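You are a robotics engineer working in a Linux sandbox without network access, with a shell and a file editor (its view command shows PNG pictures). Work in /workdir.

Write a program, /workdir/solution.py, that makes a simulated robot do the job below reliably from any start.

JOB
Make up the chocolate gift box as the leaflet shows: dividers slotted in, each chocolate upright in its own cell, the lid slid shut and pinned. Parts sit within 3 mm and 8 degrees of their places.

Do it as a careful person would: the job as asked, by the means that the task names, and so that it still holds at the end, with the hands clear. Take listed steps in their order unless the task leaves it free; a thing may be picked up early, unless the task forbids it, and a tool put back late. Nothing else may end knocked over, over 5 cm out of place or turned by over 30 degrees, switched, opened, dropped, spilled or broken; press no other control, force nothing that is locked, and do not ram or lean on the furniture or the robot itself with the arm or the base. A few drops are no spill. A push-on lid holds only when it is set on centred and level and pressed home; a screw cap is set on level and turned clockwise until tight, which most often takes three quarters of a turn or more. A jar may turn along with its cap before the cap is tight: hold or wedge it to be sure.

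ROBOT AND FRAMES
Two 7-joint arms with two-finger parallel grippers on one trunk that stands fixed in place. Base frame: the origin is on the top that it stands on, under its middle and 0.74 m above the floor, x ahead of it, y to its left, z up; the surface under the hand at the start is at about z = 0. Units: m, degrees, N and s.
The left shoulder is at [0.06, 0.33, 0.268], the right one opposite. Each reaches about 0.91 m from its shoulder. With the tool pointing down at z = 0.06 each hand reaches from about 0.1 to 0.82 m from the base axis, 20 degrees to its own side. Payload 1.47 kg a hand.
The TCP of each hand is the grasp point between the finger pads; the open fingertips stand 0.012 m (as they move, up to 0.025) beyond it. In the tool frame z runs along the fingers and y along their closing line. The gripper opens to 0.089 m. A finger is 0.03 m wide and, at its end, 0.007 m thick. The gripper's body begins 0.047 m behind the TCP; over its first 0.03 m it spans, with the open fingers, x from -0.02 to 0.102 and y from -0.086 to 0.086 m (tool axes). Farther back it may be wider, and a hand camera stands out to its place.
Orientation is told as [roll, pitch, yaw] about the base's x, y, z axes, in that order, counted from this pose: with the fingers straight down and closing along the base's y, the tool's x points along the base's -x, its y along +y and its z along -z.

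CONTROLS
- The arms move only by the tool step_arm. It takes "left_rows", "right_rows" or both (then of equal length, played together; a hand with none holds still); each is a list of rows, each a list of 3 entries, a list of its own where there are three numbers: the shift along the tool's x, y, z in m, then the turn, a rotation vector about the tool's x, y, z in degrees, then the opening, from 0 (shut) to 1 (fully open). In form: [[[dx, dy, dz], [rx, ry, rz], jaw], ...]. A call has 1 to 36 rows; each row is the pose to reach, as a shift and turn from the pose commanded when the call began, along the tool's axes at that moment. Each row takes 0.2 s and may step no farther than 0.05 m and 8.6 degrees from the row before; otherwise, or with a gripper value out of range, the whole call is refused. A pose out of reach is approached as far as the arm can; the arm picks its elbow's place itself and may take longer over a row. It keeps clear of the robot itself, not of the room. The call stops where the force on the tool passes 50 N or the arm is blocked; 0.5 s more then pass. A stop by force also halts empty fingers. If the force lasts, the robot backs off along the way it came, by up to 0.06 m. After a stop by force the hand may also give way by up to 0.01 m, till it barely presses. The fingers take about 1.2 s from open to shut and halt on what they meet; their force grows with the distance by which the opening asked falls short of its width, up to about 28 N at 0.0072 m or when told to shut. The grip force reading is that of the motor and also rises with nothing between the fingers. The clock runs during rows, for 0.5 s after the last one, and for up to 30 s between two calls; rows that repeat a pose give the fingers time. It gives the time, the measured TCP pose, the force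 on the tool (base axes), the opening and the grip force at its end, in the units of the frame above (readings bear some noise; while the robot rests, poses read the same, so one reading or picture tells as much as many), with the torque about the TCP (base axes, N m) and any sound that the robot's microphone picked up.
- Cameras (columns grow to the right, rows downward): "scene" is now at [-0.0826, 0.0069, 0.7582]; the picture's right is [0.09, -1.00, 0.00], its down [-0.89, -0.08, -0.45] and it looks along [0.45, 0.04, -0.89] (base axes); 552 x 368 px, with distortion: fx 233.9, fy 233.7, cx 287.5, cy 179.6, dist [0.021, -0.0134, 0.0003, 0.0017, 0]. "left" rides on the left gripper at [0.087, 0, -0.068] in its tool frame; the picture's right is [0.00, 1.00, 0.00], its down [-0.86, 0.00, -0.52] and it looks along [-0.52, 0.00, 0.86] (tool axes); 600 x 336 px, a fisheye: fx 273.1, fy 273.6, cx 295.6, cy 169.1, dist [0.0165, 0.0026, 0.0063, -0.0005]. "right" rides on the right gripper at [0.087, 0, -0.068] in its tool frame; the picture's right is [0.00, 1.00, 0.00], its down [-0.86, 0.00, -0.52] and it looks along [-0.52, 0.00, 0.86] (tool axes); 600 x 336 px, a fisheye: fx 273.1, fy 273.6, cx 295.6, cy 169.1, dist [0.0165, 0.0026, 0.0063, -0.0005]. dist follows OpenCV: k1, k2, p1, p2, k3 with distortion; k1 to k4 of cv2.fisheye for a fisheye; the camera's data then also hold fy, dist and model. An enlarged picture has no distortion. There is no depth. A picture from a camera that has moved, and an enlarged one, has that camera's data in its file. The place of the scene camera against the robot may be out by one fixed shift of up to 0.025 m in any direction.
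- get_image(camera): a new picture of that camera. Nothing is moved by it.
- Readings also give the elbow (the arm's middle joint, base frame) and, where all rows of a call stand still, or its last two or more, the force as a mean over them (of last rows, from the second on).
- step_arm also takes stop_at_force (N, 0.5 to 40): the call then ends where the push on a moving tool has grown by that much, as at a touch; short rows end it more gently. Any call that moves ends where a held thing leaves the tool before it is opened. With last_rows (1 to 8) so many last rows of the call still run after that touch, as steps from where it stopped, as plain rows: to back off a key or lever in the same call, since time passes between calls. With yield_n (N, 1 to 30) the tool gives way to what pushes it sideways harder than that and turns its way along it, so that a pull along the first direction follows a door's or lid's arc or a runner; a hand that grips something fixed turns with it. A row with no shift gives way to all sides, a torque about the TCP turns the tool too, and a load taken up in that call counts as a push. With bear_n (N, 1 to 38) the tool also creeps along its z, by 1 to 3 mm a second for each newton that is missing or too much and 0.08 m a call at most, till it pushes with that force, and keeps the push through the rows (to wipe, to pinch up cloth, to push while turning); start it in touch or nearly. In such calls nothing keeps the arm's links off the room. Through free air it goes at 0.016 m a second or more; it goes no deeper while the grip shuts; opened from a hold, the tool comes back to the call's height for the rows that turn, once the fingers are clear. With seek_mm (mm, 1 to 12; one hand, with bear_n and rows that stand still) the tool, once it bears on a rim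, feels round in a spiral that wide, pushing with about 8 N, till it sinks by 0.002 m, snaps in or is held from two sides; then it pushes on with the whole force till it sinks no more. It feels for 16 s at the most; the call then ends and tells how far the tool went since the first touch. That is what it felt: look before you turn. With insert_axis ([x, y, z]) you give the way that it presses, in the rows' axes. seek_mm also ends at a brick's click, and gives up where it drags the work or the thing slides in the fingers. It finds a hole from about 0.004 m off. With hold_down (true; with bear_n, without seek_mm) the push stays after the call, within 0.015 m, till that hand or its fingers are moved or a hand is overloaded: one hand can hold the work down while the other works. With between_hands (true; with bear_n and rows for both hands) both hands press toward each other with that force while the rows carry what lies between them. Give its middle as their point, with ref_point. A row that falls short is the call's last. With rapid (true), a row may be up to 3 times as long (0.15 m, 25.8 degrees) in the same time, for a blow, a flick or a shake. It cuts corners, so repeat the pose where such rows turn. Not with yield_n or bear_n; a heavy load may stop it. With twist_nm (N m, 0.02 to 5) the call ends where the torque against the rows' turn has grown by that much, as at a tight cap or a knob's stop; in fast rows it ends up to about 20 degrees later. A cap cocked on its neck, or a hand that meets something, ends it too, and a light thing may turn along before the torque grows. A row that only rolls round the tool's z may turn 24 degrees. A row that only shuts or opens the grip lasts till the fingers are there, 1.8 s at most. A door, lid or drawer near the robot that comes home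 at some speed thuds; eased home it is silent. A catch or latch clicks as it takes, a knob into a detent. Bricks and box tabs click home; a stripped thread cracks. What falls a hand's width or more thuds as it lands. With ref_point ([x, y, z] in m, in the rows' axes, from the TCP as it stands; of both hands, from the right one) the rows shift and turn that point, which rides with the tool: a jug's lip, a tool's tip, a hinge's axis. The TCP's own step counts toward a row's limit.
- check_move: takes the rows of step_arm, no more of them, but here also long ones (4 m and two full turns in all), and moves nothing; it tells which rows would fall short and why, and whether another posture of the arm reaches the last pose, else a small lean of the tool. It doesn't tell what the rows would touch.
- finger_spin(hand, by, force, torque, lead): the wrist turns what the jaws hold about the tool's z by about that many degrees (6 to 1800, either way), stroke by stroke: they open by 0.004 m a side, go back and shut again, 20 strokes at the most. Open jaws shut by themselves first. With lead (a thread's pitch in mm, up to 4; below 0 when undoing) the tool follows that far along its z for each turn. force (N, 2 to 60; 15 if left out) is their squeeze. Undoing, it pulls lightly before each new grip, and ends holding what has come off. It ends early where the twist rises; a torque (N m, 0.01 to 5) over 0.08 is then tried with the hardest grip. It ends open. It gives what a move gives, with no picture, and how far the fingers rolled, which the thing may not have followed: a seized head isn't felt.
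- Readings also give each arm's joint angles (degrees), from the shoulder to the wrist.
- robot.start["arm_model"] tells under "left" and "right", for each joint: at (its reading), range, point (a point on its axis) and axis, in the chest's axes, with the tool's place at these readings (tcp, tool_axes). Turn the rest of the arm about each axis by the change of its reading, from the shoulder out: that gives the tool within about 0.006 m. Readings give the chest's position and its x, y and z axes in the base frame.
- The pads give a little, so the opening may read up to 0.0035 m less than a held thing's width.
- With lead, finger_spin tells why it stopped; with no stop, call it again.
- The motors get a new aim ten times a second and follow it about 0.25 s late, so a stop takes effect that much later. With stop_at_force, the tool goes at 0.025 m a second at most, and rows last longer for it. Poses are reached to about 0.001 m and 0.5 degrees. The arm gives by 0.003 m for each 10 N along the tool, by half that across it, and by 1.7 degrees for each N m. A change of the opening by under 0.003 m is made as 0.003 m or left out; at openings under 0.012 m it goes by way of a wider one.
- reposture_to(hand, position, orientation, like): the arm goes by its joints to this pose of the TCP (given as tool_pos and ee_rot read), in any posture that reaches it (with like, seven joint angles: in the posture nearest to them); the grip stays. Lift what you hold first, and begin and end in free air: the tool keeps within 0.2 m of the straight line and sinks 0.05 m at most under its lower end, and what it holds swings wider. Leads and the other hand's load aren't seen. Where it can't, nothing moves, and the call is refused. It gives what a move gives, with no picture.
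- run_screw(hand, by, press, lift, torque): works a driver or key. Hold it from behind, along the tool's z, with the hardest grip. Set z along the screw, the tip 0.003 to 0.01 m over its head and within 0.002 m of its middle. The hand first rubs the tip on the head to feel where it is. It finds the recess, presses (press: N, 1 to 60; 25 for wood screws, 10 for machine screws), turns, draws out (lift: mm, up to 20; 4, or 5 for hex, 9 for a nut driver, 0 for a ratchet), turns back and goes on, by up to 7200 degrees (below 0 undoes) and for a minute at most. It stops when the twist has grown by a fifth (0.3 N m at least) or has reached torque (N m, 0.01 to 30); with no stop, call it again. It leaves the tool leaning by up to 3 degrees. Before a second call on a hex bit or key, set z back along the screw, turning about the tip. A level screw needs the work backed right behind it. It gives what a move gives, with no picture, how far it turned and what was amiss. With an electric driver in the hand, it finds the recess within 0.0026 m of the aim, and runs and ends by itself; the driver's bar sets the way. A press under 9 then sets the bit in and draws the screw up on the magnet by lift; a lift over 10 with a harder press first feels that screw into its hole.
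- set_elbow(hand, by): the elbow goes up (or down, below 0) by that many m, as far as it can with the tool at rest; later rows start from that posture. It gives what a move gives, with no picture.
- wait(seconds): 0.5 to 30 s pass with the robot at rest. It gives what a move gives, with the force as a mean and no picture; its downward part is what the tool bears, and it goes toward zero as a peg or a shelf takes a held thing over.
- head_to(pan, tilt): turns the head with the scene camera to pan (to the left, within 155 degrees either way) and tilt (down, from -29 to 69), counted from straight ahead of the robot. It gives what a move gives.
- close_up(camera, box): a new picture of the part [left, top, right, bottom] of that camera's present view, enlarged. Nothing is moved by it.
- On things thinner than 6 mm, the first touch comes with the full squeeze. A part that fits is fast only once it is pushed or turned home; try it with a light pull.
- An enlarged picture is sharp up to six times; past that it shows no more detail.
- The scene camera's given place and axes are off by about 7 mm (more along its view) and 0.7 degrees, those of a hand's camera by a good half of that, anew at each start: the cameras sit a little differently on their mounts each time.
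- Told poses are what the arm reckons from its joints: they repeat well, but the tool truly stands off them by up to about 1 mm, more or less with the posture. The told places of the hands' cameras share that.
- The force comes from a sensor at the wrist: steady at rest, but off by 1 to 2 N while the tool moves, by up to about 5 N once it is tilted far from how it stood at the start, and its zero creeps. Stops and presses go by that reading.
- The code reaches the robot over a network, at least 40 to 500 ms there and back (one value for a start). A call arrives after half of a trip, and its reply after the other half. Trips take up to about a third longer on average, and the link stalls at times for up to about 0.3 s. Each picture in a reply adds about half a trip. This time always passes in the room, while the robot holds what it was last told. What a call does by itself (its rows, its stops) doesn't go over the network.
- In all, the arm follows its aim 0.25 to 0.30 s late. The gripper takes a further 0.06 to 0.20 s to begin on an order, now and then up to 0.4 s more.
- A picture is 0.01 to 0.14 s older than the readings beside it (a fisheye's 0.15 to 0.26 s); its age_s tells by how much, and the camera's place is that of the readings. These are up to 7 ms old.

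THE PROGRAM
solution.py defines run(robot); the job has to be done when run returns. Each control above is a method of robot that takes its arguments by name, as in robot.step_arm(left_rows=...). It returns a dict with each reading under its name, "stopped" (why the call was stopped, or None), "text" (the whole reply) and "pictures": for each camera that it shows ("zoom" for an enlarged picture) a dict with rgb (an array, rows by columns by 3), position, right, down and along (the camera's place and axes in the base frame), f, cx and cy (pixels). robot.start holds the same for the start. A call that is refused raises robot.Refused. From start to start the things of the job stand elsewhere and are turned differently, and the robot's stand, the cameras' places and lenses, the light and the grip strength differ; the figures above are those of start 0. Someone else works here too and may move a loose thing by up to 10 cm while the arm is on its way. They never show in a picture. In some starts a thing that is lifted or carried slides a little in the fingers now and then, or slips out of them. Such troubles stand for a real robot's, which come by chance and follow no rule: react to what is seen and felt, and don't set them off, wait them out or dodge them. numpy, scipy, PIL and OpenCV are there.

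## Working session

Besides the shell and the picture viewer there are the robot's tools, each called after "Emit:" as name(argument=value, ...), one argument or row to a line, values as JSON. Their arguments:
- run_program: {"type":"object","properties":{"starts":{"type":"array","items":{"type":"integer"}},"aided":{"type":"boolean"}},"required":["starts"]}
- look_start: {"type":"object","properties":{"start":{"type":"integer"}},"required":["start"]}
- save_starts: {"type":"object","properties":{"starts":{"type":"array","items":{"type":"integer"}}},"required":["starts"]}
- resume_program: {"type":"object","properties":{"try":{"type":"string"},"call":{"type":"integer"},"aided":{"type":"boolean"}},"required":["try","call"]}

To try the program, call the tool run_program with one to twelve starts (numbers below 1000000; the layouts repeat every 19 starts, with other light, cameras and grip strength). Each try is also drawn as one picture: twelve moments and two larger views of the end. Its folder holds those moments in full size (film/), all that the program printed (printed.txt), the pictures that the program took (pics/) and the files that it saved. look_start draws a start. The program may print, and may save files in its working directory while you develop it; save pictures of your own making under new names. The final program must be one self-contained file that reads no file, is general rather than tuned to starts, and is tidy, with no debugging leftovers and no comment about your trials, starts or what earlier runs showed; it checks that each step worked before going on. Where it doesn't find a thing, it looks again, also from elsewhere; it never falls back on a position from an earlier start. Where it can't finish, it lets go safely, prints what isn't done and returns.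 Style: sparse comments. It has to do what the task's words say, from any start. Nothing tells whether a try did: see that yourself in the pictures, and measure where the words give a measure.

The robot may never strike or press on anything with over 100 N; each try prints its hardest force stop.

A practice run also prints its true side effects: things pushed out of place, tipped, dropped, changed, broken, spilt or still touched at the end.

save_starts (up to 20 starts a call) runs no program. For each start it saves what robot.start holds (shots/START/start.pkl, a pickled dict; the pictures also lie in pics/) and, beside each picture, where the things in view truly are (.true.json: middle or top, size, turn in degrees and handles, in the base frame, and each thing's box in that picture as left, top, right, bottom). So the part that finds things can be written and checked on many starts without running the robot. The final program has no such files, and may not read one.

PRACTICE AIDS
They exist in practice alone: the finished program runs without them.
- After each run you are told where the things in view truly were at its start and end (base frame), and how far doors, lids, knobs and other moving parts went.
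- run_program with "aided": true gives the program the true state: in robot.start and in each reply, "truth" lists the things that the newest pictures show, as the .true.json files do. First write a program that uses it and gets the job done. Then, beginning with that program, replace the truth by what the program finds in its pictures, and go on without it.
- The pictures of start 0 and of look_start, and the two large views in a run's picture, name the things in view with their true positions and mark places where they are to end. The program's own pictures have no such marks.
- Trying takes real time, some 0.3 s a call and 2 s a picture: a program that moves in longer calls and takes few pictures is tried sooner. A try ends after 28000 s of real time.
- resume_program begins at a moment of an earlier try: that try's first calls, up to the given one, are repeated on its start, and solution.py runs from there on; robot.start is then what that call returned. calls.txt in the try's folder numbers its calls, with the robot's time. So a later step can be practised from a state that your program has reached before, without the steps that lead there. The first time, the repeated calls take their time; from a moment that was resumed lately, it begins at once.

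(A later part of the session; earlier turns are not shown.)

Emit:
run_program(
  starts=[264,265,266,267,268,269,270,100003,314159,555555,777001,999331],
)

```text
start 264: the program ran to its end; ended at 1538 s after 909 calls; force stops 0; side effects: none; picture: runs/042_start264/film.png
truly, at the start (base frame, m): wooden chocolate box middle [0.322, -0.025, 0.023], turned -68.0 degrees; long divider middle [0.285, -0.449, 0.019], turned -58.0 degrees; long divider middle [0.32, -0.427, 0.019], turned -58.0 degrees; short divider middle [0.356, -0.404, 0.019], turned -58.0 degrees; short divider middle [0.392, -0.382, 0.019], turned -58.0 degrees; moss chocolate middle [0.248, 0.165, 0.015], turned 15.0 degrees; toadstool chocolate middle [0.465, 0.207, 0.013], turned 87.0 degrees; stump chocolate middle [0.24, 0.114, 0.012], turned -4.0 degrees; snowdrop chocolate middle [0.473, 0.098, 0.014], turned 17.0 degrees; acorn chocolate middle [0.258, 0.344, 0.015], turned -77.0 degrees; moss chocolate middle [0.369, 0.185, 0.025], turned -127.0 degrees; toadstool chocolate middle [0.291, 0.409, 0.014], turned -125.0 degrees; stump chocolate middle [0.415, 0.34, 0.012], turned -70.0 degrees; snowdrop chocolate middle [0.483, 0.273, 0.014], turned 50.0 degrees; sliding lid middle [0.348, -0.223, 0.009], turned -90.0 degrees; toadstool lock pin middle [0.474, 0.044, 0.006], turned -37.0 degrees
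truly, at the end (base frame, m): wooden chocolate box middle [0.322, -0.023, 0.023], turned -68.0 degrees; long divider middle [0.302, -0.031, 0.015], turned -68.0 degrees; long divider middle [0.343, -0.015, 0.015], turned 112.0 degrees; short divider middle [0.331, -0.045, 0.015], turned 22.0 degrees; short divider middle [0.313, -0.001, 0.015], turned 22.0 degrees; moss chocolate middle [0.263, 0.004, 0.018], turned -31.0 degrees; toadstool chocolate middle [0.283, -0.039, 0.019], turned -113.0 degrees; stump chocolate middle [0.3, -0.082, 0.017], turned -97.0 degrees; snowdrop chocolate middle [0.381, -0.05, 0.019], turned -144.0 degrees; acorn chocolate middle [0.322, -0.023, 0.02], turned 120.0 degrees; moss chocolate middle [0.34, -0.066, 0.018], turned 175.0 degrees; toadstool chocolate middle [0.345, 0.038, 0.019], turned -79.0 degrees; stump chocolate middle [0.363, -0.006, 0.017], turned -132.0 degrees; snowdrop chocolate middle [0.305, 0.021, 0.019], turned -28.0 degrees; sliding lid middle [0.323, -0.024, 0.046], turned -68.0 degrees; toadstool lock pin middle [0.351, -0.091, 0.051], turned -109.0 degrees
Setback with the long divider: the long divider slipped out of the fingers.
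Setback with the long divider: the left hand missed the long divider.
Setback with the long divider: the long divider slipped out of the fingers.
The gift box is made up.

start 265: the program ran to its end; ended at 1271 s after 723 calls; force stops 0; side effects: none; picture: runs/042_start265/film.png
truly, at the start (base frame, m): wooden chocolate box middle [0.298, -0.226, 0.023], turned -90.0 degrees; long divider middle [0.285, -0.661, 0.019], turned -64.0 degrees; long divider middle [0.322, -0.642, 0.019], turned -64.0 degrees; short divider middle [0.36, -0.624, 0.019], turned -64.0 degrees; short divider middle [0.398, -0.605, 0.019], turned -64.0 degrees; moss chocolate middle [0.34, 0.208, 0.013], turned 33.0 degrees; toadstool chocolate middle [0.184, -0.211, 0.014], turned 169.0 degrees; stump chocolate middle [0.263, -0.048, 0.024], turned -161.0 degrees; snowdrop chocolate middle [0.408, -0.203, 0.014], turned 136.0 degrees; acorn chocolate middle [0.203, -0.073, 0.027], turned 35.0 degrees; moss chocolate middle [0.213, 0.128, 0.013], turned -19.0 degrees; toadstool chocolate middle [0.404, 0.109, 0.014], turned 36.0 degrees; stump chocolate middle [0.41, 0.047, 0.012], turned 60.0 degrees; snowdrop chocolate middle [0.415, -0.309, 0.014], turned -11.0 degrees; sliding lid middle [0.263, -0.405, 0.009], turned -89.0 degrees; toadstool lock pin middle [0.153, 0.132, 0.006], turned -75.0 degrees
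truly, at the end (base frame, m): wooden chocolate box middle [0.299, -0.226, 0.023], turned -90.0 degrees; long divider middle [0.321, -0.226, 0.015], turned 90.0 degrees; long divider middle [0.277, -0.226, 0.015], turned -90.0 degrees; short divider middle [0.299, -0.249, 0.015], turned 0.0 degrees; short divider middle [0.299, -0.202, 0.015], turned 0.0 degrees; moss chocolate middle [0.3, -0.272, 0.018], turned 32.0 degrees; toadstool chocolate middle [0.256, -0.226, 0.019], turned -46.0 degrees; stump chocolate middle [0.344, -0.225, 0.017], turned -116.0 degrees; snowdrop chocolate middle [0.299, -0.179, 0.019], turned 67.0 degrees; acorn chocolate middle [0.3, -0.226, 0.02], turned -3.0 degrees; moss chocolate middle [0.256, -0.179, 0.018], turned 161.0 degrees; toadstool chocolate middle [0.342, -0.18, 0.019], turned -54.0 degrees; stump chocolate middle [0.256, -0.271, 0.017], turned 134.0 degrees; snowdrop chocolate middle [0.342, -0.272, 0.019], turned 71.0 degrees; sliding lid middle [0.299, -0.227, 0.046], turned -90.0 degrees; toadstool lock pin middle [0.299, -0.299, 0.051], turned -59.0 degrees
The gift box is made up.

start 266: the program ran to its end; ended at 1357 s after 854 calls; force stops 0; side effects: none; picture: runs/042_start266/film.png
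truly, at the start (base frame, m): wooden chocolate box middle [0.369, 0.066, 0.023], turned -88.0 degrees; long divider middle [0.277, -0.309, 0.019], turned -112.0 degrees; long divider middle [0.315, -0.325, 0.019], turned -112.0 degrees; short divider middle [0.354, -0.341, 0.019], turned -112.0 degrees; short divider middle [0.393, -0.357, 0.019], turned -112.0 degrees; moss chocolate middle [0.476, 0.228, 0.013], turned -78.0 degrees; toadstool chocolate middle [0.429, 0.286, 0.026], turned -76.0 degrees; stump chocolate middle [0.292, 0.454, 0.012], turned 117.0 degrees; snowdrop chocolate middle [0.225, 0.079, 0.014], turned -142.0 degrees; acorn chocolate middle [0.408, 0.434, 0.015], turned 129.0 degrees; moss chocolate middle [0.368, 0.498, 0.013], turned -100.0 degrees; toadstool chocolate middle [0.257, 0.186, 0.014], turned -157.0 degrees; stump chocolate middle [0.185, 0.134, 0.012], turned -9.0 degrees; snowdrop chocolate middle [0.212, -0.068, 0.014], turned 24.0 degrees; sliding lid middle [0.338, -0.13, 0.009], turned -96.0 degrees; toadstool lock pin middle [0.114, 0.201, 0.006], turned 9.0 degrees
truly, at the end (base frame, m): wooden chocolate box middle [0.37, 0.072, 0.023], turned -88.0 degrees; long divider middle [0.392, 0.073, 0.015], turned 92.0 degrees; long divider middle [0.348, 0.072, 0.015], turned -88.0 degrees; short divider middle [0.371, 0.049, 0.015], turned 2.0 degrees; short divider middle [0.369, 0.096, 0.015], turned 1.0 degrees; moss chocolate middle [0.325, 0.117, 0.018], turned -40.0 degrees; toadstool chocolate middle [0.327, 0.07, 0.019], turned -146.0 degrees; stump chocolate middle [0.327, 0.025, 0.017], turned 127.0 degrees; snowdrop chocolate middle [0.369, 0.119, 0.019], turned -134.0 degrees; acorn chocolate middle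 [0.37, 0.072, 0.02], turned -24.0 degrees; moss chocolate middle [0.372, 0.026, 0.018], turned -119.0 degrees; toadstool chocolate middle [0.412, 0.12, 0.019], turned -144.0 degrees; stump chocolate middle [0.414, 0.074, 0.017], turned 99.0 degrees; snowdrop chocolate middle [0.415, 0.027, 0.019], turned 100.0 degrees; sliding lid middle [0.37, 0.07, 0.046], turned -88.0 degrees; toadstool lock pin middle [0.372, -0.002, 0.051], turned -147.0 degrees
Setback with the long divider: the long divider does not go into its slots.
Setback with the snowdrop: the left hand finds no free way.
Setback with the stump: the fingers missed the stump.
The gift box is made up.

start 267: the program ran to its end; ended at 1187 s after 711 calls; force stops 0; side effects: none; picture: runs/042_start267/film.png
truly, at the start (base frame, m): wooden chocolate box middle [0.331, -0.038, 0.023], turned -93.0 degrees; long divider middle [0.35, -0.486, 0.019], turned -58.0 degrees; long divider middle [0.386, -0.463, 0.019], turned -58.0 degrees; short divider middle [0.421, -0.441, 0.019], turned -58.0 degrees; short divider middle [0.457, -0.418, 0.019], turned -58.0 degrees; moss chocolate middle [0.275, 0.324, 0.013], turned 101.0 degrees; toadstool chocolate middle [0.308, 0.391, 0.014], turned 125.0 degrees; stump chocolate middle [0.363, 0.409, 0.012], turned -64.0 degrees; snowdrop chocolate middle [0.475, 0.126, 0.014], turned -70.0 degrees; acorn chocolate middle [0.459, 0.034, 0.015], turned -160.0 degrees; moss chocolate middle [0.197, 0.209, 0.025], turned 172.0 degrees; toadstool chocolate middle [0.206, -0.042, 0.014], turned -178.0 degrees; stump chocolate middle [0.325, 0.1, 0.024], turned -149.0 degrees; snowdrop chocolate middle [0.148, 0.108, 0.011], turned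 63.0 degrees; sliding lid middle [0.251, -0.25, 0.009], turned -82.0 degrees; toadstool lock pin middle [0.452, 0.184, 0.006], turned -147.0 degrees
truly, at the end (base frame, m): wooden chocolate box middle [0.332, -0.038, 0.023], turned -93.0 degrees; long divider middle [0.354, -0.039, 0.015], turned -93.0 degrees; long divider middle [0.31, -0.037, 0.015], turned -93.0 degrees; short divider middle [0.331, -0.061, 0.015], turned -3.0 degrees; short divider middle [0.333, -0.014, 0.015], turned -3.0 degrees; moss chocolate middle [0.33, -0.085, 0.018], turned 56.0 degrees; toadstool chocolate middle [0.379, 0.006, 0.019], turned 159.0 degrees; stump chocolate middle [0.287, -0.081, 0.017], turned -33.0 degrees; snowdrop chocolate middle [0.334, 0.009, 0.019], turned -67.0 degrees; acorn chocolate middle [0.332, -0.038, 0.02], turned -143.0 degrees; moss chocolate middle [0.291, 0.012, 0.018], turned 159.0 degrees; toadstool chocolate middle [0.287, -0.037, 0.019], turned -142.0 degrees; stump chocolate middle [0.376, -0.04, 0.017], turned 168.0 degrees; snowdrop chocolate middle [0.373, -0.086, 0.019], turned -20.0 degrees; sliding lid middle [0.332, -0.04, 0.046], turned -93.0 degrees; toadstool lock pin middle [0.328, -0.111, 0.051], turned -114.0 degrees
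The gift box is made up.

start 268: the program ran to its end; ended at 1291 s after 767 calls; force stops 0; side effects: none; picture: runs/042_start268/film.png
truly, at the start (base frame, m): wooden chocolate box middle [0.289, -0.095, 0.023], turned -93.0 degrees; long divider middle [0.308, -0.494, 0.019], turned -96.0 degrees; long divider middle [0.35, -0.498, 0.019], turned -96.0 degrees; short divider middle [0.392, -0.503, 0.019], turned -96.0 degrees; short divider middle [0.434, -0.508, 0.019], turned -96.0 degrees; moss chocolate middle [0.203, 0.31, 0.013], turned -79.0 degrees; toadstool chocolate middle [0.204, 0.149, 0.026], turned -77.0 degrees; stump chocolate middle [0.191, 0.057, 0.012], turned 1.0 degrees; snowdrop chocolate middle [0.424, -0.112, 0.014], turned -131.0 degrees; acorn chocolate middle [0.296, 0.042, 0.018], turned 146.0 degrees; moss chocolate middle [0.33, 0.336, 0.013], turned 77.0 degrees; toadstool chocolate middle [0.293, 0.217, 0.026], turned -110.0 degrees; stump chocolate middle [0.383, 0.233, 0.013], turned 97.0 degrees; snowdrop chocolate middle [0.415, 0.082, 0.011], turned 99.0 degrees; sliding lid middle [0.322, -0.292, 0.009], turned -96.0 degrees; toadstool lock pin middle [0.469, 0.207, 0.006], turned 124.0 degrees
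truly, at the end (base frame, m): wooden chocolate box middle [0.29, -0.093, 0.023], turned -93.0 degrees; long divider middle [0.312, -0.094, 0.015], turned -93.0 degrees; long divider middle [0.268, -0.092, 0.015], turned -93.0 degrees; short divider middle [0.288, -0.117, 0.015], turned -3.0 degrees; short divider middle [0.292, -0.07, 0.015], turned -3.0 degrees; moss chocolate middle [0.288, -0.14, 0.018], turned 168.0 degrees; toadstool chocolate middle [0.336, -0.048, 0.019], turned 15.0 degrees; stump chocolate middle [0.334, -0.096, 0.017], turned -23.0 degrees; snowdrop chocolate middle [0.292, -0.047, 0.019], turned -179.0 degrees; acorn chocolate middle [0.291, -0.093, 0.02], turned 107.0 degrees; moss chocolate middle [0.249, -0.044, 0.018], turned -122.0 degrees; toadstool chocolate middle [0.246, -0.09, 0.019], turned -158.0 degrees; stump chocolate middle [0.244, -0.138, 0.017], turned 15.0 degrees; snowdrop chocolate middle [0.331, -0.142, 0.019], turned 74.0 degrees; sliding lid middle [0.29, -0.095, 0.046], turned -93.0 degrees; toadstool lock pin middle [0.285, -0.167, 0.051], turned -132.0 degrees
The gift box is made up.

start 269: the program ran to its end; ended at 1227 s after 699 calls; force stops 0; side effects: none; picture: runs/042_start269/film.png
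truly, at the start (base frame, m): wooden chocolate box middle [0.348, 0.058, 0.023], turned -93.0 degrees; long divider middle [0.334, -0.328, 0.019], turned -84.0 degrees; long divider middle [0.376, -0.324, 0.019], turned -84.0 degrees; short divider middle [0.417, -0.319, 0.019], turned -84.0 degrees; short divider middle [0.459, -0.315, 0.019], turned -84.0 degrees; moss chocolate middle [0.459, 0.245, 0.013], turned 46.0 degrees; toadstool chocolate middle [0.326, 0.334, 0.026], turned -143.0 degrees; stump chocolate middle [0.303, 0.213, 0.024], turned 161.0 degrees; snowdrop chocolate middle [0.456, 0.178, 0.014], turned -13.0 degrees; acorn chocolate middle [0.461, 0.084, 0.015], turned 84.0 degrees; moss chocolate middle [0.145, 0.262, 0.013], turned -113.0 degrees; toadstool chocolate middle [0.266, 0.432, 0.014], turned -133.0 degrees; stump chocolate middle [0.232, 0.386, 0.012], turned -179.0 degrees; snowdrop chocolate middle [0.225, 0.129, 0.014], turned 134.0 degrees; sliding lid middle [0.293, -0.131, 0.009], turned -84.0 degrees; toadstool lock pin middle [0.461, 0.309, 0.007], turned -9.0 degrees
truly, at the end (base frame, m): wooden chocolate box middle [0.347, 0.058, 0.023], turned -93.0 degrees; long divider middle [0.369, 0.057, 0.015], turned -93.0 degrees; long divider middle [0.325, 0.06, 0.015], turned -93.0 degrees; short divider middle [0.346, 0.035, 0.015], turned -3.0 degrees; short divider middle [0.348, 0.082, 0.015], turned -3.0 degrees; moss chocolate middle [0.344, 0.012, 0.018], turned 74.0 degrees; toadstool chocolate middle [0.303, 0.06, 0.019], turned 97.0 degrees; stump chocolate middle [0.389, 0.057, 0.017], turned 61.0 degrees; snowdrop chocolate middle [0.388, 0.01, 0.019], turned 123.0 degrees; acorn chocolate middle [0.348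, 0.059, 0.02], turned 102.0 degrees; moss chocolate middle [0.306, 0.107, 0.018], turned 15.0 degrees; toadstool chocolate middle [0.394, 0.104, 0.019], turned -127.0 degrees; stump chocolate middle [0.302, 0.014, 0.017], turned 56.0 degrees; snowdrop chocolate middle [0.35, 0.105, 0.019], turned 149.0 degrees; sliding lid middle [0.347, 0.056, 0.046], turned -93.0 degrees; toadstool lock pin middle [0.343, -0.016, 0.051], turned -114.0 degrees
The gift box is made up.

start 270: the program ran to its end; ended at 2361 s after 1385 calls; force stops 0; side effects: none; picture: runs/042_start270/film.png
truly, at the start (base frame, m): wooden chocolate box middle [0.185, -0.104, 0.023], turned -88.0 degrees; long divider middle [0.116, -0.513, 0.019], turned -103.0 degrees; long divider middle [0.157, -0.522, 0.019], turned -103.0 degrees; short divider middle [0.198, -0.532, 0.019], turned -103.0 degrees; short divider middle [0.239, -0.541, 0.019], turned -103.0 degrees; moss chocolate middle [0.257, 0.198, 0.013], turned 136.0 degrees; toadstool chocolate middle [0.06, -0.08, 0.014], turned -132.0 degrees; stump chocolate middle [0.305, -0.023, 0.012], turned -11.0 degrees; snowdrop chocolate middle [0.32, 0.05, 0.011], turned -46.0 degrees; acorn chocolate middle [0.077, 0.046, 0.013], turned -85.0 degrees; moss chocolate middle [0.206, 0.153, 0.025], turned 111.0 degrees; toadstool chocolate middle [0.082, 0.095, 0.013], turned -83.0 degrees; stump chocolate middle [0.116, 0.237, 0.012], turned 151.0 degrees; snowdrop chocolate middle [0.068, -0.204, 0.014], turned 30.0 degrees; sliding lid middle [0.228, -0.306, 0.009], turned -89.0 degrees; toadstool lock pin middle [0.016, 0.189, 0.006], turned -143.0 degrees
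truly, at the end (base frame, m): wooden chocolate box middle [0.206, -0.103, 0.023], turned -84.0 degrees; long divider middle [0.228, -0.101, 0.015], turned -84.0 degrees; long divider middle [0.184, -0.106, 0.015], turned 96.0 degrees; short divider middle [0.209, -0.127, 0.015], turned -174.0 degrees; short divider middle [0.203, -0.08, 0.015], turned -174.0 degrees; moss chocolate middle [0.257, 0.198, 0.013], turned 136.0 degrees; toadstool chocolate middle [0.243, -0.053, 0.019], turned -160.0 degrees; stump chocolate middle [0.25, -0.099, 0.017], turned 4.0 degrees; snowdrop chocolate middle [0.4, 0.237, 0.014], turned 7.0 degrees; acorn chocolate middle [0.077, 0.046, 0.013], turned -85.0 degrees; moss chocolate middle [0.206, 0.153, 0.025], turned 111.0 degrees; toadstool chocolate middle [0.082, 0.095, 0.013], turned -83.0 degrees; stump chocolate middle [0.116, 0.237, 0.012], turned 151.0 degrees; snowdrop chocolate middle [0.255, -0.145, 0.019], turned -101.0 degrees; sliding lid middle [0.228, -0.306, 0.009], turned -89.0 degrees; toadstool lock pin middle [0.016, 0.189, 0.006], turned -143.0 degrees
Setback with the long divider: the box is not where it was.
Setback with the snowdrop: the snowdrop is not where it was.
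Setback with the stump: the stump slipped out of the fingers.
Setback with the snowdrop: the snowdrop is not where it was.
Setback with the snowdrop: the snowdrop is not where it was.
Setback with the snowdrop: the snowdrop is not where it was.
Setback with the snowdrop: the snowdrop is not where it was.
Setback with the snowdrop: the snowdrop is not where it was.
Setback with the snowdrop: the snowdrop is not where it was.
Setback with the snowdrop: neither hand can get at the snowdrop.
Setback with the snowdrop: the snowdrop is not where it was.
The job is not done. Not in place: snowdrop, moss, acorn, moss, stump, toadstool, lid, pin

start 100003: the program ran to its end; ended at 1172 s after 685 calls; force stops 0; side effects: none; picture: runs/042_start100003/film.png
truly, at the start (base frame, m): wooden chocolate box middle [0.365, -0.026, 0.023], turned -94.0 degrees; long divider middle [0.188, -0.44, 0.019], turned -62.0 degrees; long divider middle [0.225, -0.42, 0.019], turned -62.0 degrees; short divider middle [0.262, -0.4, 0.019], turned -62.0 degrees; short divider middle [0.299, -0.38, 0.019], turned -62.0 degrees; moss chocolate middle [0.404, 0.331, 0.013], turned 59.0 degrees; toadstool chocolate middle [0.245, 0.22, 0.014], turned 90.0 degrees; stump chocolate middle [0.235, 0.029, 0.012], turned 115.0 degrees; snowdrop chocolate middle [0.361, 0.235, 0.026], turned -6.0 degrees; acorn chocolate middle [0.308, 0.242, 0.027], turned 119.0 degrees; moss chocolate middle [0.245, 0.102, 0.013], turned 1.0 degrees; toadstool chocolate middle [0.461, 0.1, 0.014], turned -175.0 degrees; stump chocolate middle [0.38, 0.409, 0.012], turned 33.0 degrees; snowdrop chocolate middle [0.473, 0.266, 0.014], turned 150.0 degrees; sliding lid middle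 [0.243, -0.205, 0.009], turned -89.0 degrees; toadstool lock pin middle [0.302, 0.387, 0.006], turned 107.0 degrees
truly, at the end (base frame, m): wooden chocolate box middle [0.366, -0.024, 0.023], turned -93.0 degrees; long divider middle [0.388, -0.025, 0.015], turned -94.0 degrees; long divider middle [0.344, -0.022, 0.015], turned -93.0 degrees; short divider middle [0.364, -0.047, 0.015], turned -3.0 degrees; short divider middle [0.368, 0.0, 0.015], turned -3.0 degrees; moss chocolate middle [0.325, 0.025, 0.018], turned 14.0 degrees; toadstool chocolate middle [0.412, 0.02, 0.019], turned 131.0 degrees; stump chocolate middle [0.41, -0.025, 0.017], turned 76.0 degrees; snowdrop chocolate middle [0.368, 0.023, 0.019], turned 37.0 degrees; acorn chocolate middle [0.366, -0.024, 0.02], turned 124.0 degrees; moss chocolate middle [0.363, -0.07, 0.018], turned 62.0 degrees; toadstool chocolate middle [0.323, -0.021, 0.019], turned 30.0 degrees; stump chocolate middle [0.32, -0.068, 0.017], turned 68.0 degrees; snowdrop chocolate middle [0.406, -0.073, 0.019], turned -69.0 degrees; sliding lid middle [0.366, -0.026, 0.046], turned -93.0 degrees; toadstool lock pin middle [0.361, -0.098, 0.051], turned -123.0 degrees
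Setback with the acorn: the acorn is not where it was.
The gift box is made up.

start 314159: the program ran to its end; ended at 1291 s after 799 calls; force stops 0; side effects: none; picture: runs/042_start314159/film.png
truly, at the start (base frame, m): wooden chocolate box middle [0.301, -0.231, 0.023], turned -90.0 degrees; long divider middle [0.296, -0.599, 0.019], turned -101.0 degrees; long divider middle [0.337, -0.607, 0.019], turned -101.0 degrees; short divider middle [0.378, -0.615, 0.019], turned -101.0 degrees; short divider middle [0.419, -0.623, 0.019], turned -101.0 degrees; moss chocolate middle [0.214, 0.049, 0.025], turned 9.0 degrees; toadstool chocolate middle [0.35, 0.19, 0.014], turned 10.0 degrees; stump chocolate middle [0.418, -0.103, 0.012], turned -91.0 degrees; snowdrop chocolate middle [0.169, -0.311, 0.014], turned 77.0 degrees; acorn chocolate middle [0.144, -0.243, 0.015], turned -50.0 degrees; moss chocolate middle [0.417, 0.129, 0.013], turned -6.0 degrees; toadstool chocolate middle [0.209, 0.139, 0.014], turned -46.0 degrees; stump chocolate middle [0.418, 0.0, 0.012], turned -105.0 degrees; snowdrop chocolate middle [0.368, 0.036, 0.026], turned -171.0 degrees; sliding lid middle [0.317, -0.422, 0.009], turned -99.0 degrees; toadstool lock pin middle [0.267, 0.195, 0.006], turned 49.0 degrees
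truly, at the end (base frame, m): wooden chocolate box middle [0.302, -0.232, 0.023], turned -89.0 degrees; long divider middle [0.324, -0.232, 0.015], turned -89.0 degrees; long divider middle [0.28, -0.232, 0.015], turned -90.0 degrees; short divider middle [0.302, -0.255, 0.015], turned 1.0 degrees; short divider middle [0.302, -0.208, 0.015], turned 1.0 degrees; moss chocolate middle [0.302, -0.279, 0.018], turned -75.0 degrees; toadstool chocolate middle [0.259, -0.233, 0.019], turned -8.0 degrees; stump chocolate middle [0.259, -0.279, 0.017], turned -89.0 degrees; snowdrop chocolate middle [0.302, -0.185, 0.019], turned 31.0 degrees; acorn chocolate middle [0.302, -0.232, 0.02], turned -38.0 degrees; moss chocolate middle [0.258, -0.185, 0.018], turned -17.0 degrees; toadstool chocolate middle [0.346, -0.185, 0.019], turned 53.0 degrees; stump chocolate middle [0.346, -0.232, 0.017], turned -104.0 degrees; snowdrop chocolate middle [0.346, -0.278, 0.019], turned 1.0 degrees; sliding lid middle [0.302, -0.234, 0.046], turned -89.0 degrees; toadstool lock pin middle [0.303, -0.306, 0.051], turned 0.0 degrees
Setback with the acorn: the acorn slipped out of the fingers.
The gift box is made up.

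start 555555: the program ran to its end; ended at 1656 s after 909 calls; force stops 0; side effects: none; picture: runs/042_start555555/film.png
truly, at the start (base frame, m): wooden chocolate box middle [0.347, 0.057, 0.023], turned -91.0 degrees; long divider middle [0.325, -0.32, 0.019], turned -110.0 degrees; long divider middle [0.364, -0.334, 0.019], turned -110.0 degrees; short divider middle [0.404, -0.348, 0.019], turned -110.0 degrees; short divider middle [0.443, -0.362, 0.019], turned -110.0 degrees; moss chocolate middle [0.309, 0.425, 0.014], turned 93.0 degrees; toadstool chocolate middle [0.469, 0.052, 0.014], turned 30.0 degrees; stump chocolate middle [0.264, 0.403, 0.012], turned 1.0 degrees; snowdrop chocolate middle [0.474, 0.166, 0.014], turned 179.0 degrees; acorn chocolate middle [0.312, 0.212, 0.027], turned -135.0 degrees; moss chocolate middle [0.462, 0.249, 0.013], turned -86.0 degrees; toadstool chocolate middle [0.37, 0.507, 0.014], turned 141.0 degrees; stump chocolate middle [0.231, 0.1, 0.012], turned -175.0 degrees; snowdrop chocolate middle [0.229, 0.233, 0.011], turned 41.0 degrees; sliding lid middle [0.392, -0.13, 0.009], turned -78.0 degrees; toadstool lock pin middle [0.185, 0.39, 0.006], turned 16.0 degrees
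truly, at the end (base frame, m): wooden chocolate box middle [0.348, 0.058, 0.023], turned -91.0 degrees; long divider middle [0.37, 0.058, 0.015], turned -91.0 degrees; long divider middle [0.326, 0.058, 0.015], turned -90.0 degrees; short divider middle [0.348, 0.035, 0.015], turned -1.0 degrees; short divider middle [0.348, 0.081, 0.015], turned -1.0 degrees; moss chocolate middle [0.305, 0.105, 0.018], turned 137.0 degrees; toadstool chocolate middle [0.303, 0.059, 0.019], turned -8.0 degrees; stump chocolate middle [0.304, 0.013, 0.017], turned 25.0 degrees; snowdrop chocolate middle [0.35, 0.104, 0.019], turned -121.0 degrees; acorn chocolate middle [0.349, 0.058, 0.02], turned 146.0 degrees; moss chocolate middle [0.347, 0.01, 0.018], turned -15.0 degrees; toadstool chocolate middle [0.393, 0.105, 0.019], turned -18.0 degrees; stump chocolate middle [0.392, 0.057, 0.017], turned -145.0 degrees; snowdrop chocolate middle [0.392, 0.012, 0.019], turned 1.0 degrees; sliding lid middle [0.348, 0.056, 0.046], turned -91.0 degrees; toadstool lock pin middle [0.347, -0.016, 0.051], turned -72.0 degrees
Setback with the short divider: the short divider slipped out of the fingers.
The gift box is made up.

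start 777001: the program ran to its end; ended at 1217 s after 744 calls; force stops 0; side effects: none; picture: runs/042_start777001/film.png
truly, at the start (base frame, m): wooden chocolate box middle [0.344, -0.032, 0.023], turned -83.0 degrees; long divider middle [0.259, -0.417, 0.019], turned -93.0 degrees; long divider middle [0.3, -0.419, 0.019], turned -93.0 degrees; short divider middle [0.342, -0.421, 0.019], turned -93.0 degrees; short divider middle [0.384, -0.423, 0.019], turned -93.0 degrees; moss chocolate middle [0.36, 0.244, 0.025], turned -72.0 degrees; toadstool chocolate middle [0.398, 0.4, 0.014], turned 151.0 degrees; stump chocolate middle [0.2, 0.1, 0.012], turned 8.0 degrees; snowdrop chocolate middle [0.344, 0.409, 0.014], turned 40.0 degrees; acorn chocolate middle [0.225, -0.082, 0.015], turned 92.0 degrees; moss chocolate middle [0.203, 0.284, 0.013], turned 157.0 degrees; toadstool chocolate middle [0.473, 0.055, 0.014], turned 9.0 degrees; stump chocolate middle [0.416, 0.149, 0.017], turned 138.0 degrees; snowdrop chocolate middle [0.19, 0.028, 0.014], turned -157.0 degrees; sliding lid middle [0.392, -0.223, 0.009], turned -94.0 degrees; toadstool lock pin middle [0.554, 0.317, 0.006], turned -4.0 degrees
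truly, at the end (base frame, m): wooden chocolate box middle [0.345, -0.032, 0.023], turned -83.0 degrees; long divider middle [0.367, -0.029, 0.015], turned -83.0 degrees; long divider middle [0.323, -0.034, 0.015], turned -83.0 degrees; short divider middle [0.348, -0.055, 0.015], turned 7.0 degrees; short divider middle [0.342, -0.008, 0.015], turned 7.0 degrees; moss chocolate middle [0.296, 0.009, 0.018], turned -90.0 degrees; toadstool chocolate middle [0.302, -0.037, 0.019], turned 34.0 degrees; stump chocolate middle [0.389, -0.026, 0.017], turned -22.0 degrees; snowdrop chocolate middle [0.338, 0.014, 0.019], turned 13.0 degrees; acorn chocolate middle [0.345, -0.032, 0.02], turned 35.0 degrees; moss chocolate middle [0.351, -0.078, 0.018], turned -177.0 degrees; toadstool chocolate middle [0.382, 0.019, 0.019], turned -83.0 degrees; stump chocolate middle [0.307, -0.084, 0.017], turned 25.0 degrees; snowdrop chocolate middle [0.395, -0.072, 0.019], turned 61.0 degrees; sliding lid middle [0.345, -0.033, 0.046], turned -83.0 degrees; toadstool lock pin middle [0.353, -0.105, 0.051], turned -121.0 degrees
The gift box is made up.

start 999331: the program ran to its end; ended at 1660 s after 875 calls; force stops 0; side effects: none; picture: runs/042_start999331/film.png
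truly, at the start (base frame, m): wooden chocolate box middle [0.368, -0.041, 0.023], turned -91.0 degrees; long divider middle [0.313, -0.453, 0.019], turned -79.0 degrees; long divider middle [0.354, -0.445, 0.019], turned -79.0 degrees; short divider middle [0.396, -0.437, 0.019], turned -79.0 degrees; short divider middle [0.437, -0.429, 0.019], turned -79.0 degrees; moss chocolate middle [0.24, 0.119, 0.013], turned 167.0 degrees; toadstool chocolate middle [0.463, 0.243, 0.014], turned -46.0 degrees; stump chocolate middle [0.199, 0.276, 0.012], turned 124.0 degrees; snowdrop chocolate middle [0.425, 0.292, 0.014], turned -7.0 degrees; acorn chocolate middle [0.218, 0.025, 0.015], turned 149.0 degrees; moss chocolate middle [0.445, 0.346, 0.013], turned -162.0 degrees; toadstool chocolate middle [0.384, 0.397, 0.014], turned 41.0 degrees; stump chocolate middle [0.253, 0.361, 0.012], turned -110.0 degrees; snowdrop chocolate middle [0.47, 0.075, 0.014], turned 155.0 degrees; sliding lid middle [0.394, -0.241, 0.009], turned -68.0 degrees; toadstool lock pin middle [0.357, 0.301, 0.006], turned 76.0 degrees
truly, at the end (base frame, m): wooden chocolate box middle [0.369, -0.04, 0.023], turned -91.0 degrees; long divider middle [0.391, -0.04, 0.015], turned -91.0 degrees; long divider middle [0.347, -0.039, 0.015], turned -91.0 degrees; short divider middle [0.368, -0.063, 0.015], turned -1.0 degrees; short divider middle [0.369, -0.016, 0.015], turned -1.0 degrees; moss chocolate middle [0.325, 0.008, 0.018], turned -36.0 degrees; toadstool chocolate middle [0.326, -0.039, 0.019], turned -33.0 degrees; stump chocolate middle [0.326, -0.087, 0.017], turned 60.0 degrees; snowdrop chocolate middle [0.37, 0.005, 0.019], turned 14.0 degrees; acorn chocolate middle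 [0.368, -0.04, 0.02], turned -163.0 degrees; moss chocolate middle [0.369, -0.086, 0.018], turned -164.0 degrees; toadstool chocolate middle [0.412, 0.006, 0.019], turned -111.0 degrees; stump chocolate middle [0.412, -0.04, 0.017], turned -119.0 degrees; snowdrop chocolate middle [0.411, -0.087, 0.019], turned -18.0 degrees; sliding lid middle [0.369, -0.042, 0.046], turned -91.0 degrees; toadstool lock pin middle [0.367, -0.114, 0.051], turned -144.0 degrees
Setback with the stump: the stump slipped out of the fingers.
Setback with the toadstool: the toadstool slipped out of the fingers.
The gift box is made up.
```

```bash
cd /workdir && ls && ls runs | tail -15 && cat runs/042_start270/printed.txt && ls runs/042_start270/pics | tail -60
```

```text
__pycache__
build.sh
choc.py
clean.py
dev.py
ed.py
lg.sh
lib.py
m1.py
m2.py
m3.py
m4.py
m5.py
m6.py
m7.py
m8.py
m9.py
mont.py
off.py
pics
runs
sb.sh
sheet.py
shots
solution.py
src
st.py
start0
subs.py
tl.sh
tmp
truth.py
vt.py
vw.py
041_start261
041_start262
041_start263
042_start100003
042_start264
042_start265
042_start266
042_start267
042_start268
042_start269
042_start270
042_start314159
042_start555555
042_start777001
042_start999331
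Setback with the long divider: the box is not where it was.
Setback with the snowdrop: the snowdrop is not where it was.
Setback with the stump: the stump slipped out of the fingers.
Setback with the snowdrop: the snowdrop is not where it was.
Setback with the snowdrop: the snowdrop is not where it was.
Setback with the snowdrop: the snowdrop is not where it was.
Setback with the snowdrop: the snowdrop is not where it was.
Setback with the snowdrop: the snowdrop is not where it was.
Setback with the snowdrop: the snowdrop is not where it was.
Setback with the snowdrop: neither hand can get at the snowdrop.
Setback with the snowdrop: the snowdrop is not where it was.
The job is not done. Not in place: snowdrop, moss, acorn, moss, stump, toadstool, lid, pin
881_zoom.json
881_zoom.png
895_zoom.json
895_zoom.png
900_zoom.json
900_zoom.png
903_zoom.json
903_zoom.png
906_zoom.json
906_zoom.png
909_zoom.json
909_zoom.png
913_zoom.json
913_zoom.png
916_zoom.json
916_zoom.png
919_zoom.json
919_zoom.png
922_zoom.json
922_zoom.png
925_zoom.json
925_zoom.png
930_zoom.json
930_zoom.png
935_zoom.json
935_zoom.png
938_zoom.json
938_zoom.png
942_zoom.json
942_zoom.png
945_zoom.json
945_zoom.png
950_zoom.json
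950_zoom.png
956_zoom.json
956_zoom.png
959_zoom.json
959_zoom.png
962_zoom.json
962_zoom.png
965_zoom.json
965_zoom.png
968_zoom.json
968_zoom.png
972_zoom.json
972_zoom.png
977_zoom.json
977_zoom.png
982_zoom.json
982_zoom.png
986_zoom.json
986_zoom.png
990_zoom.json
990_zoom.png
993_zoom.json
993_zoom.png
996_zoom.json
996_zoom.png
999_zoom.json
999_zoom.png
```

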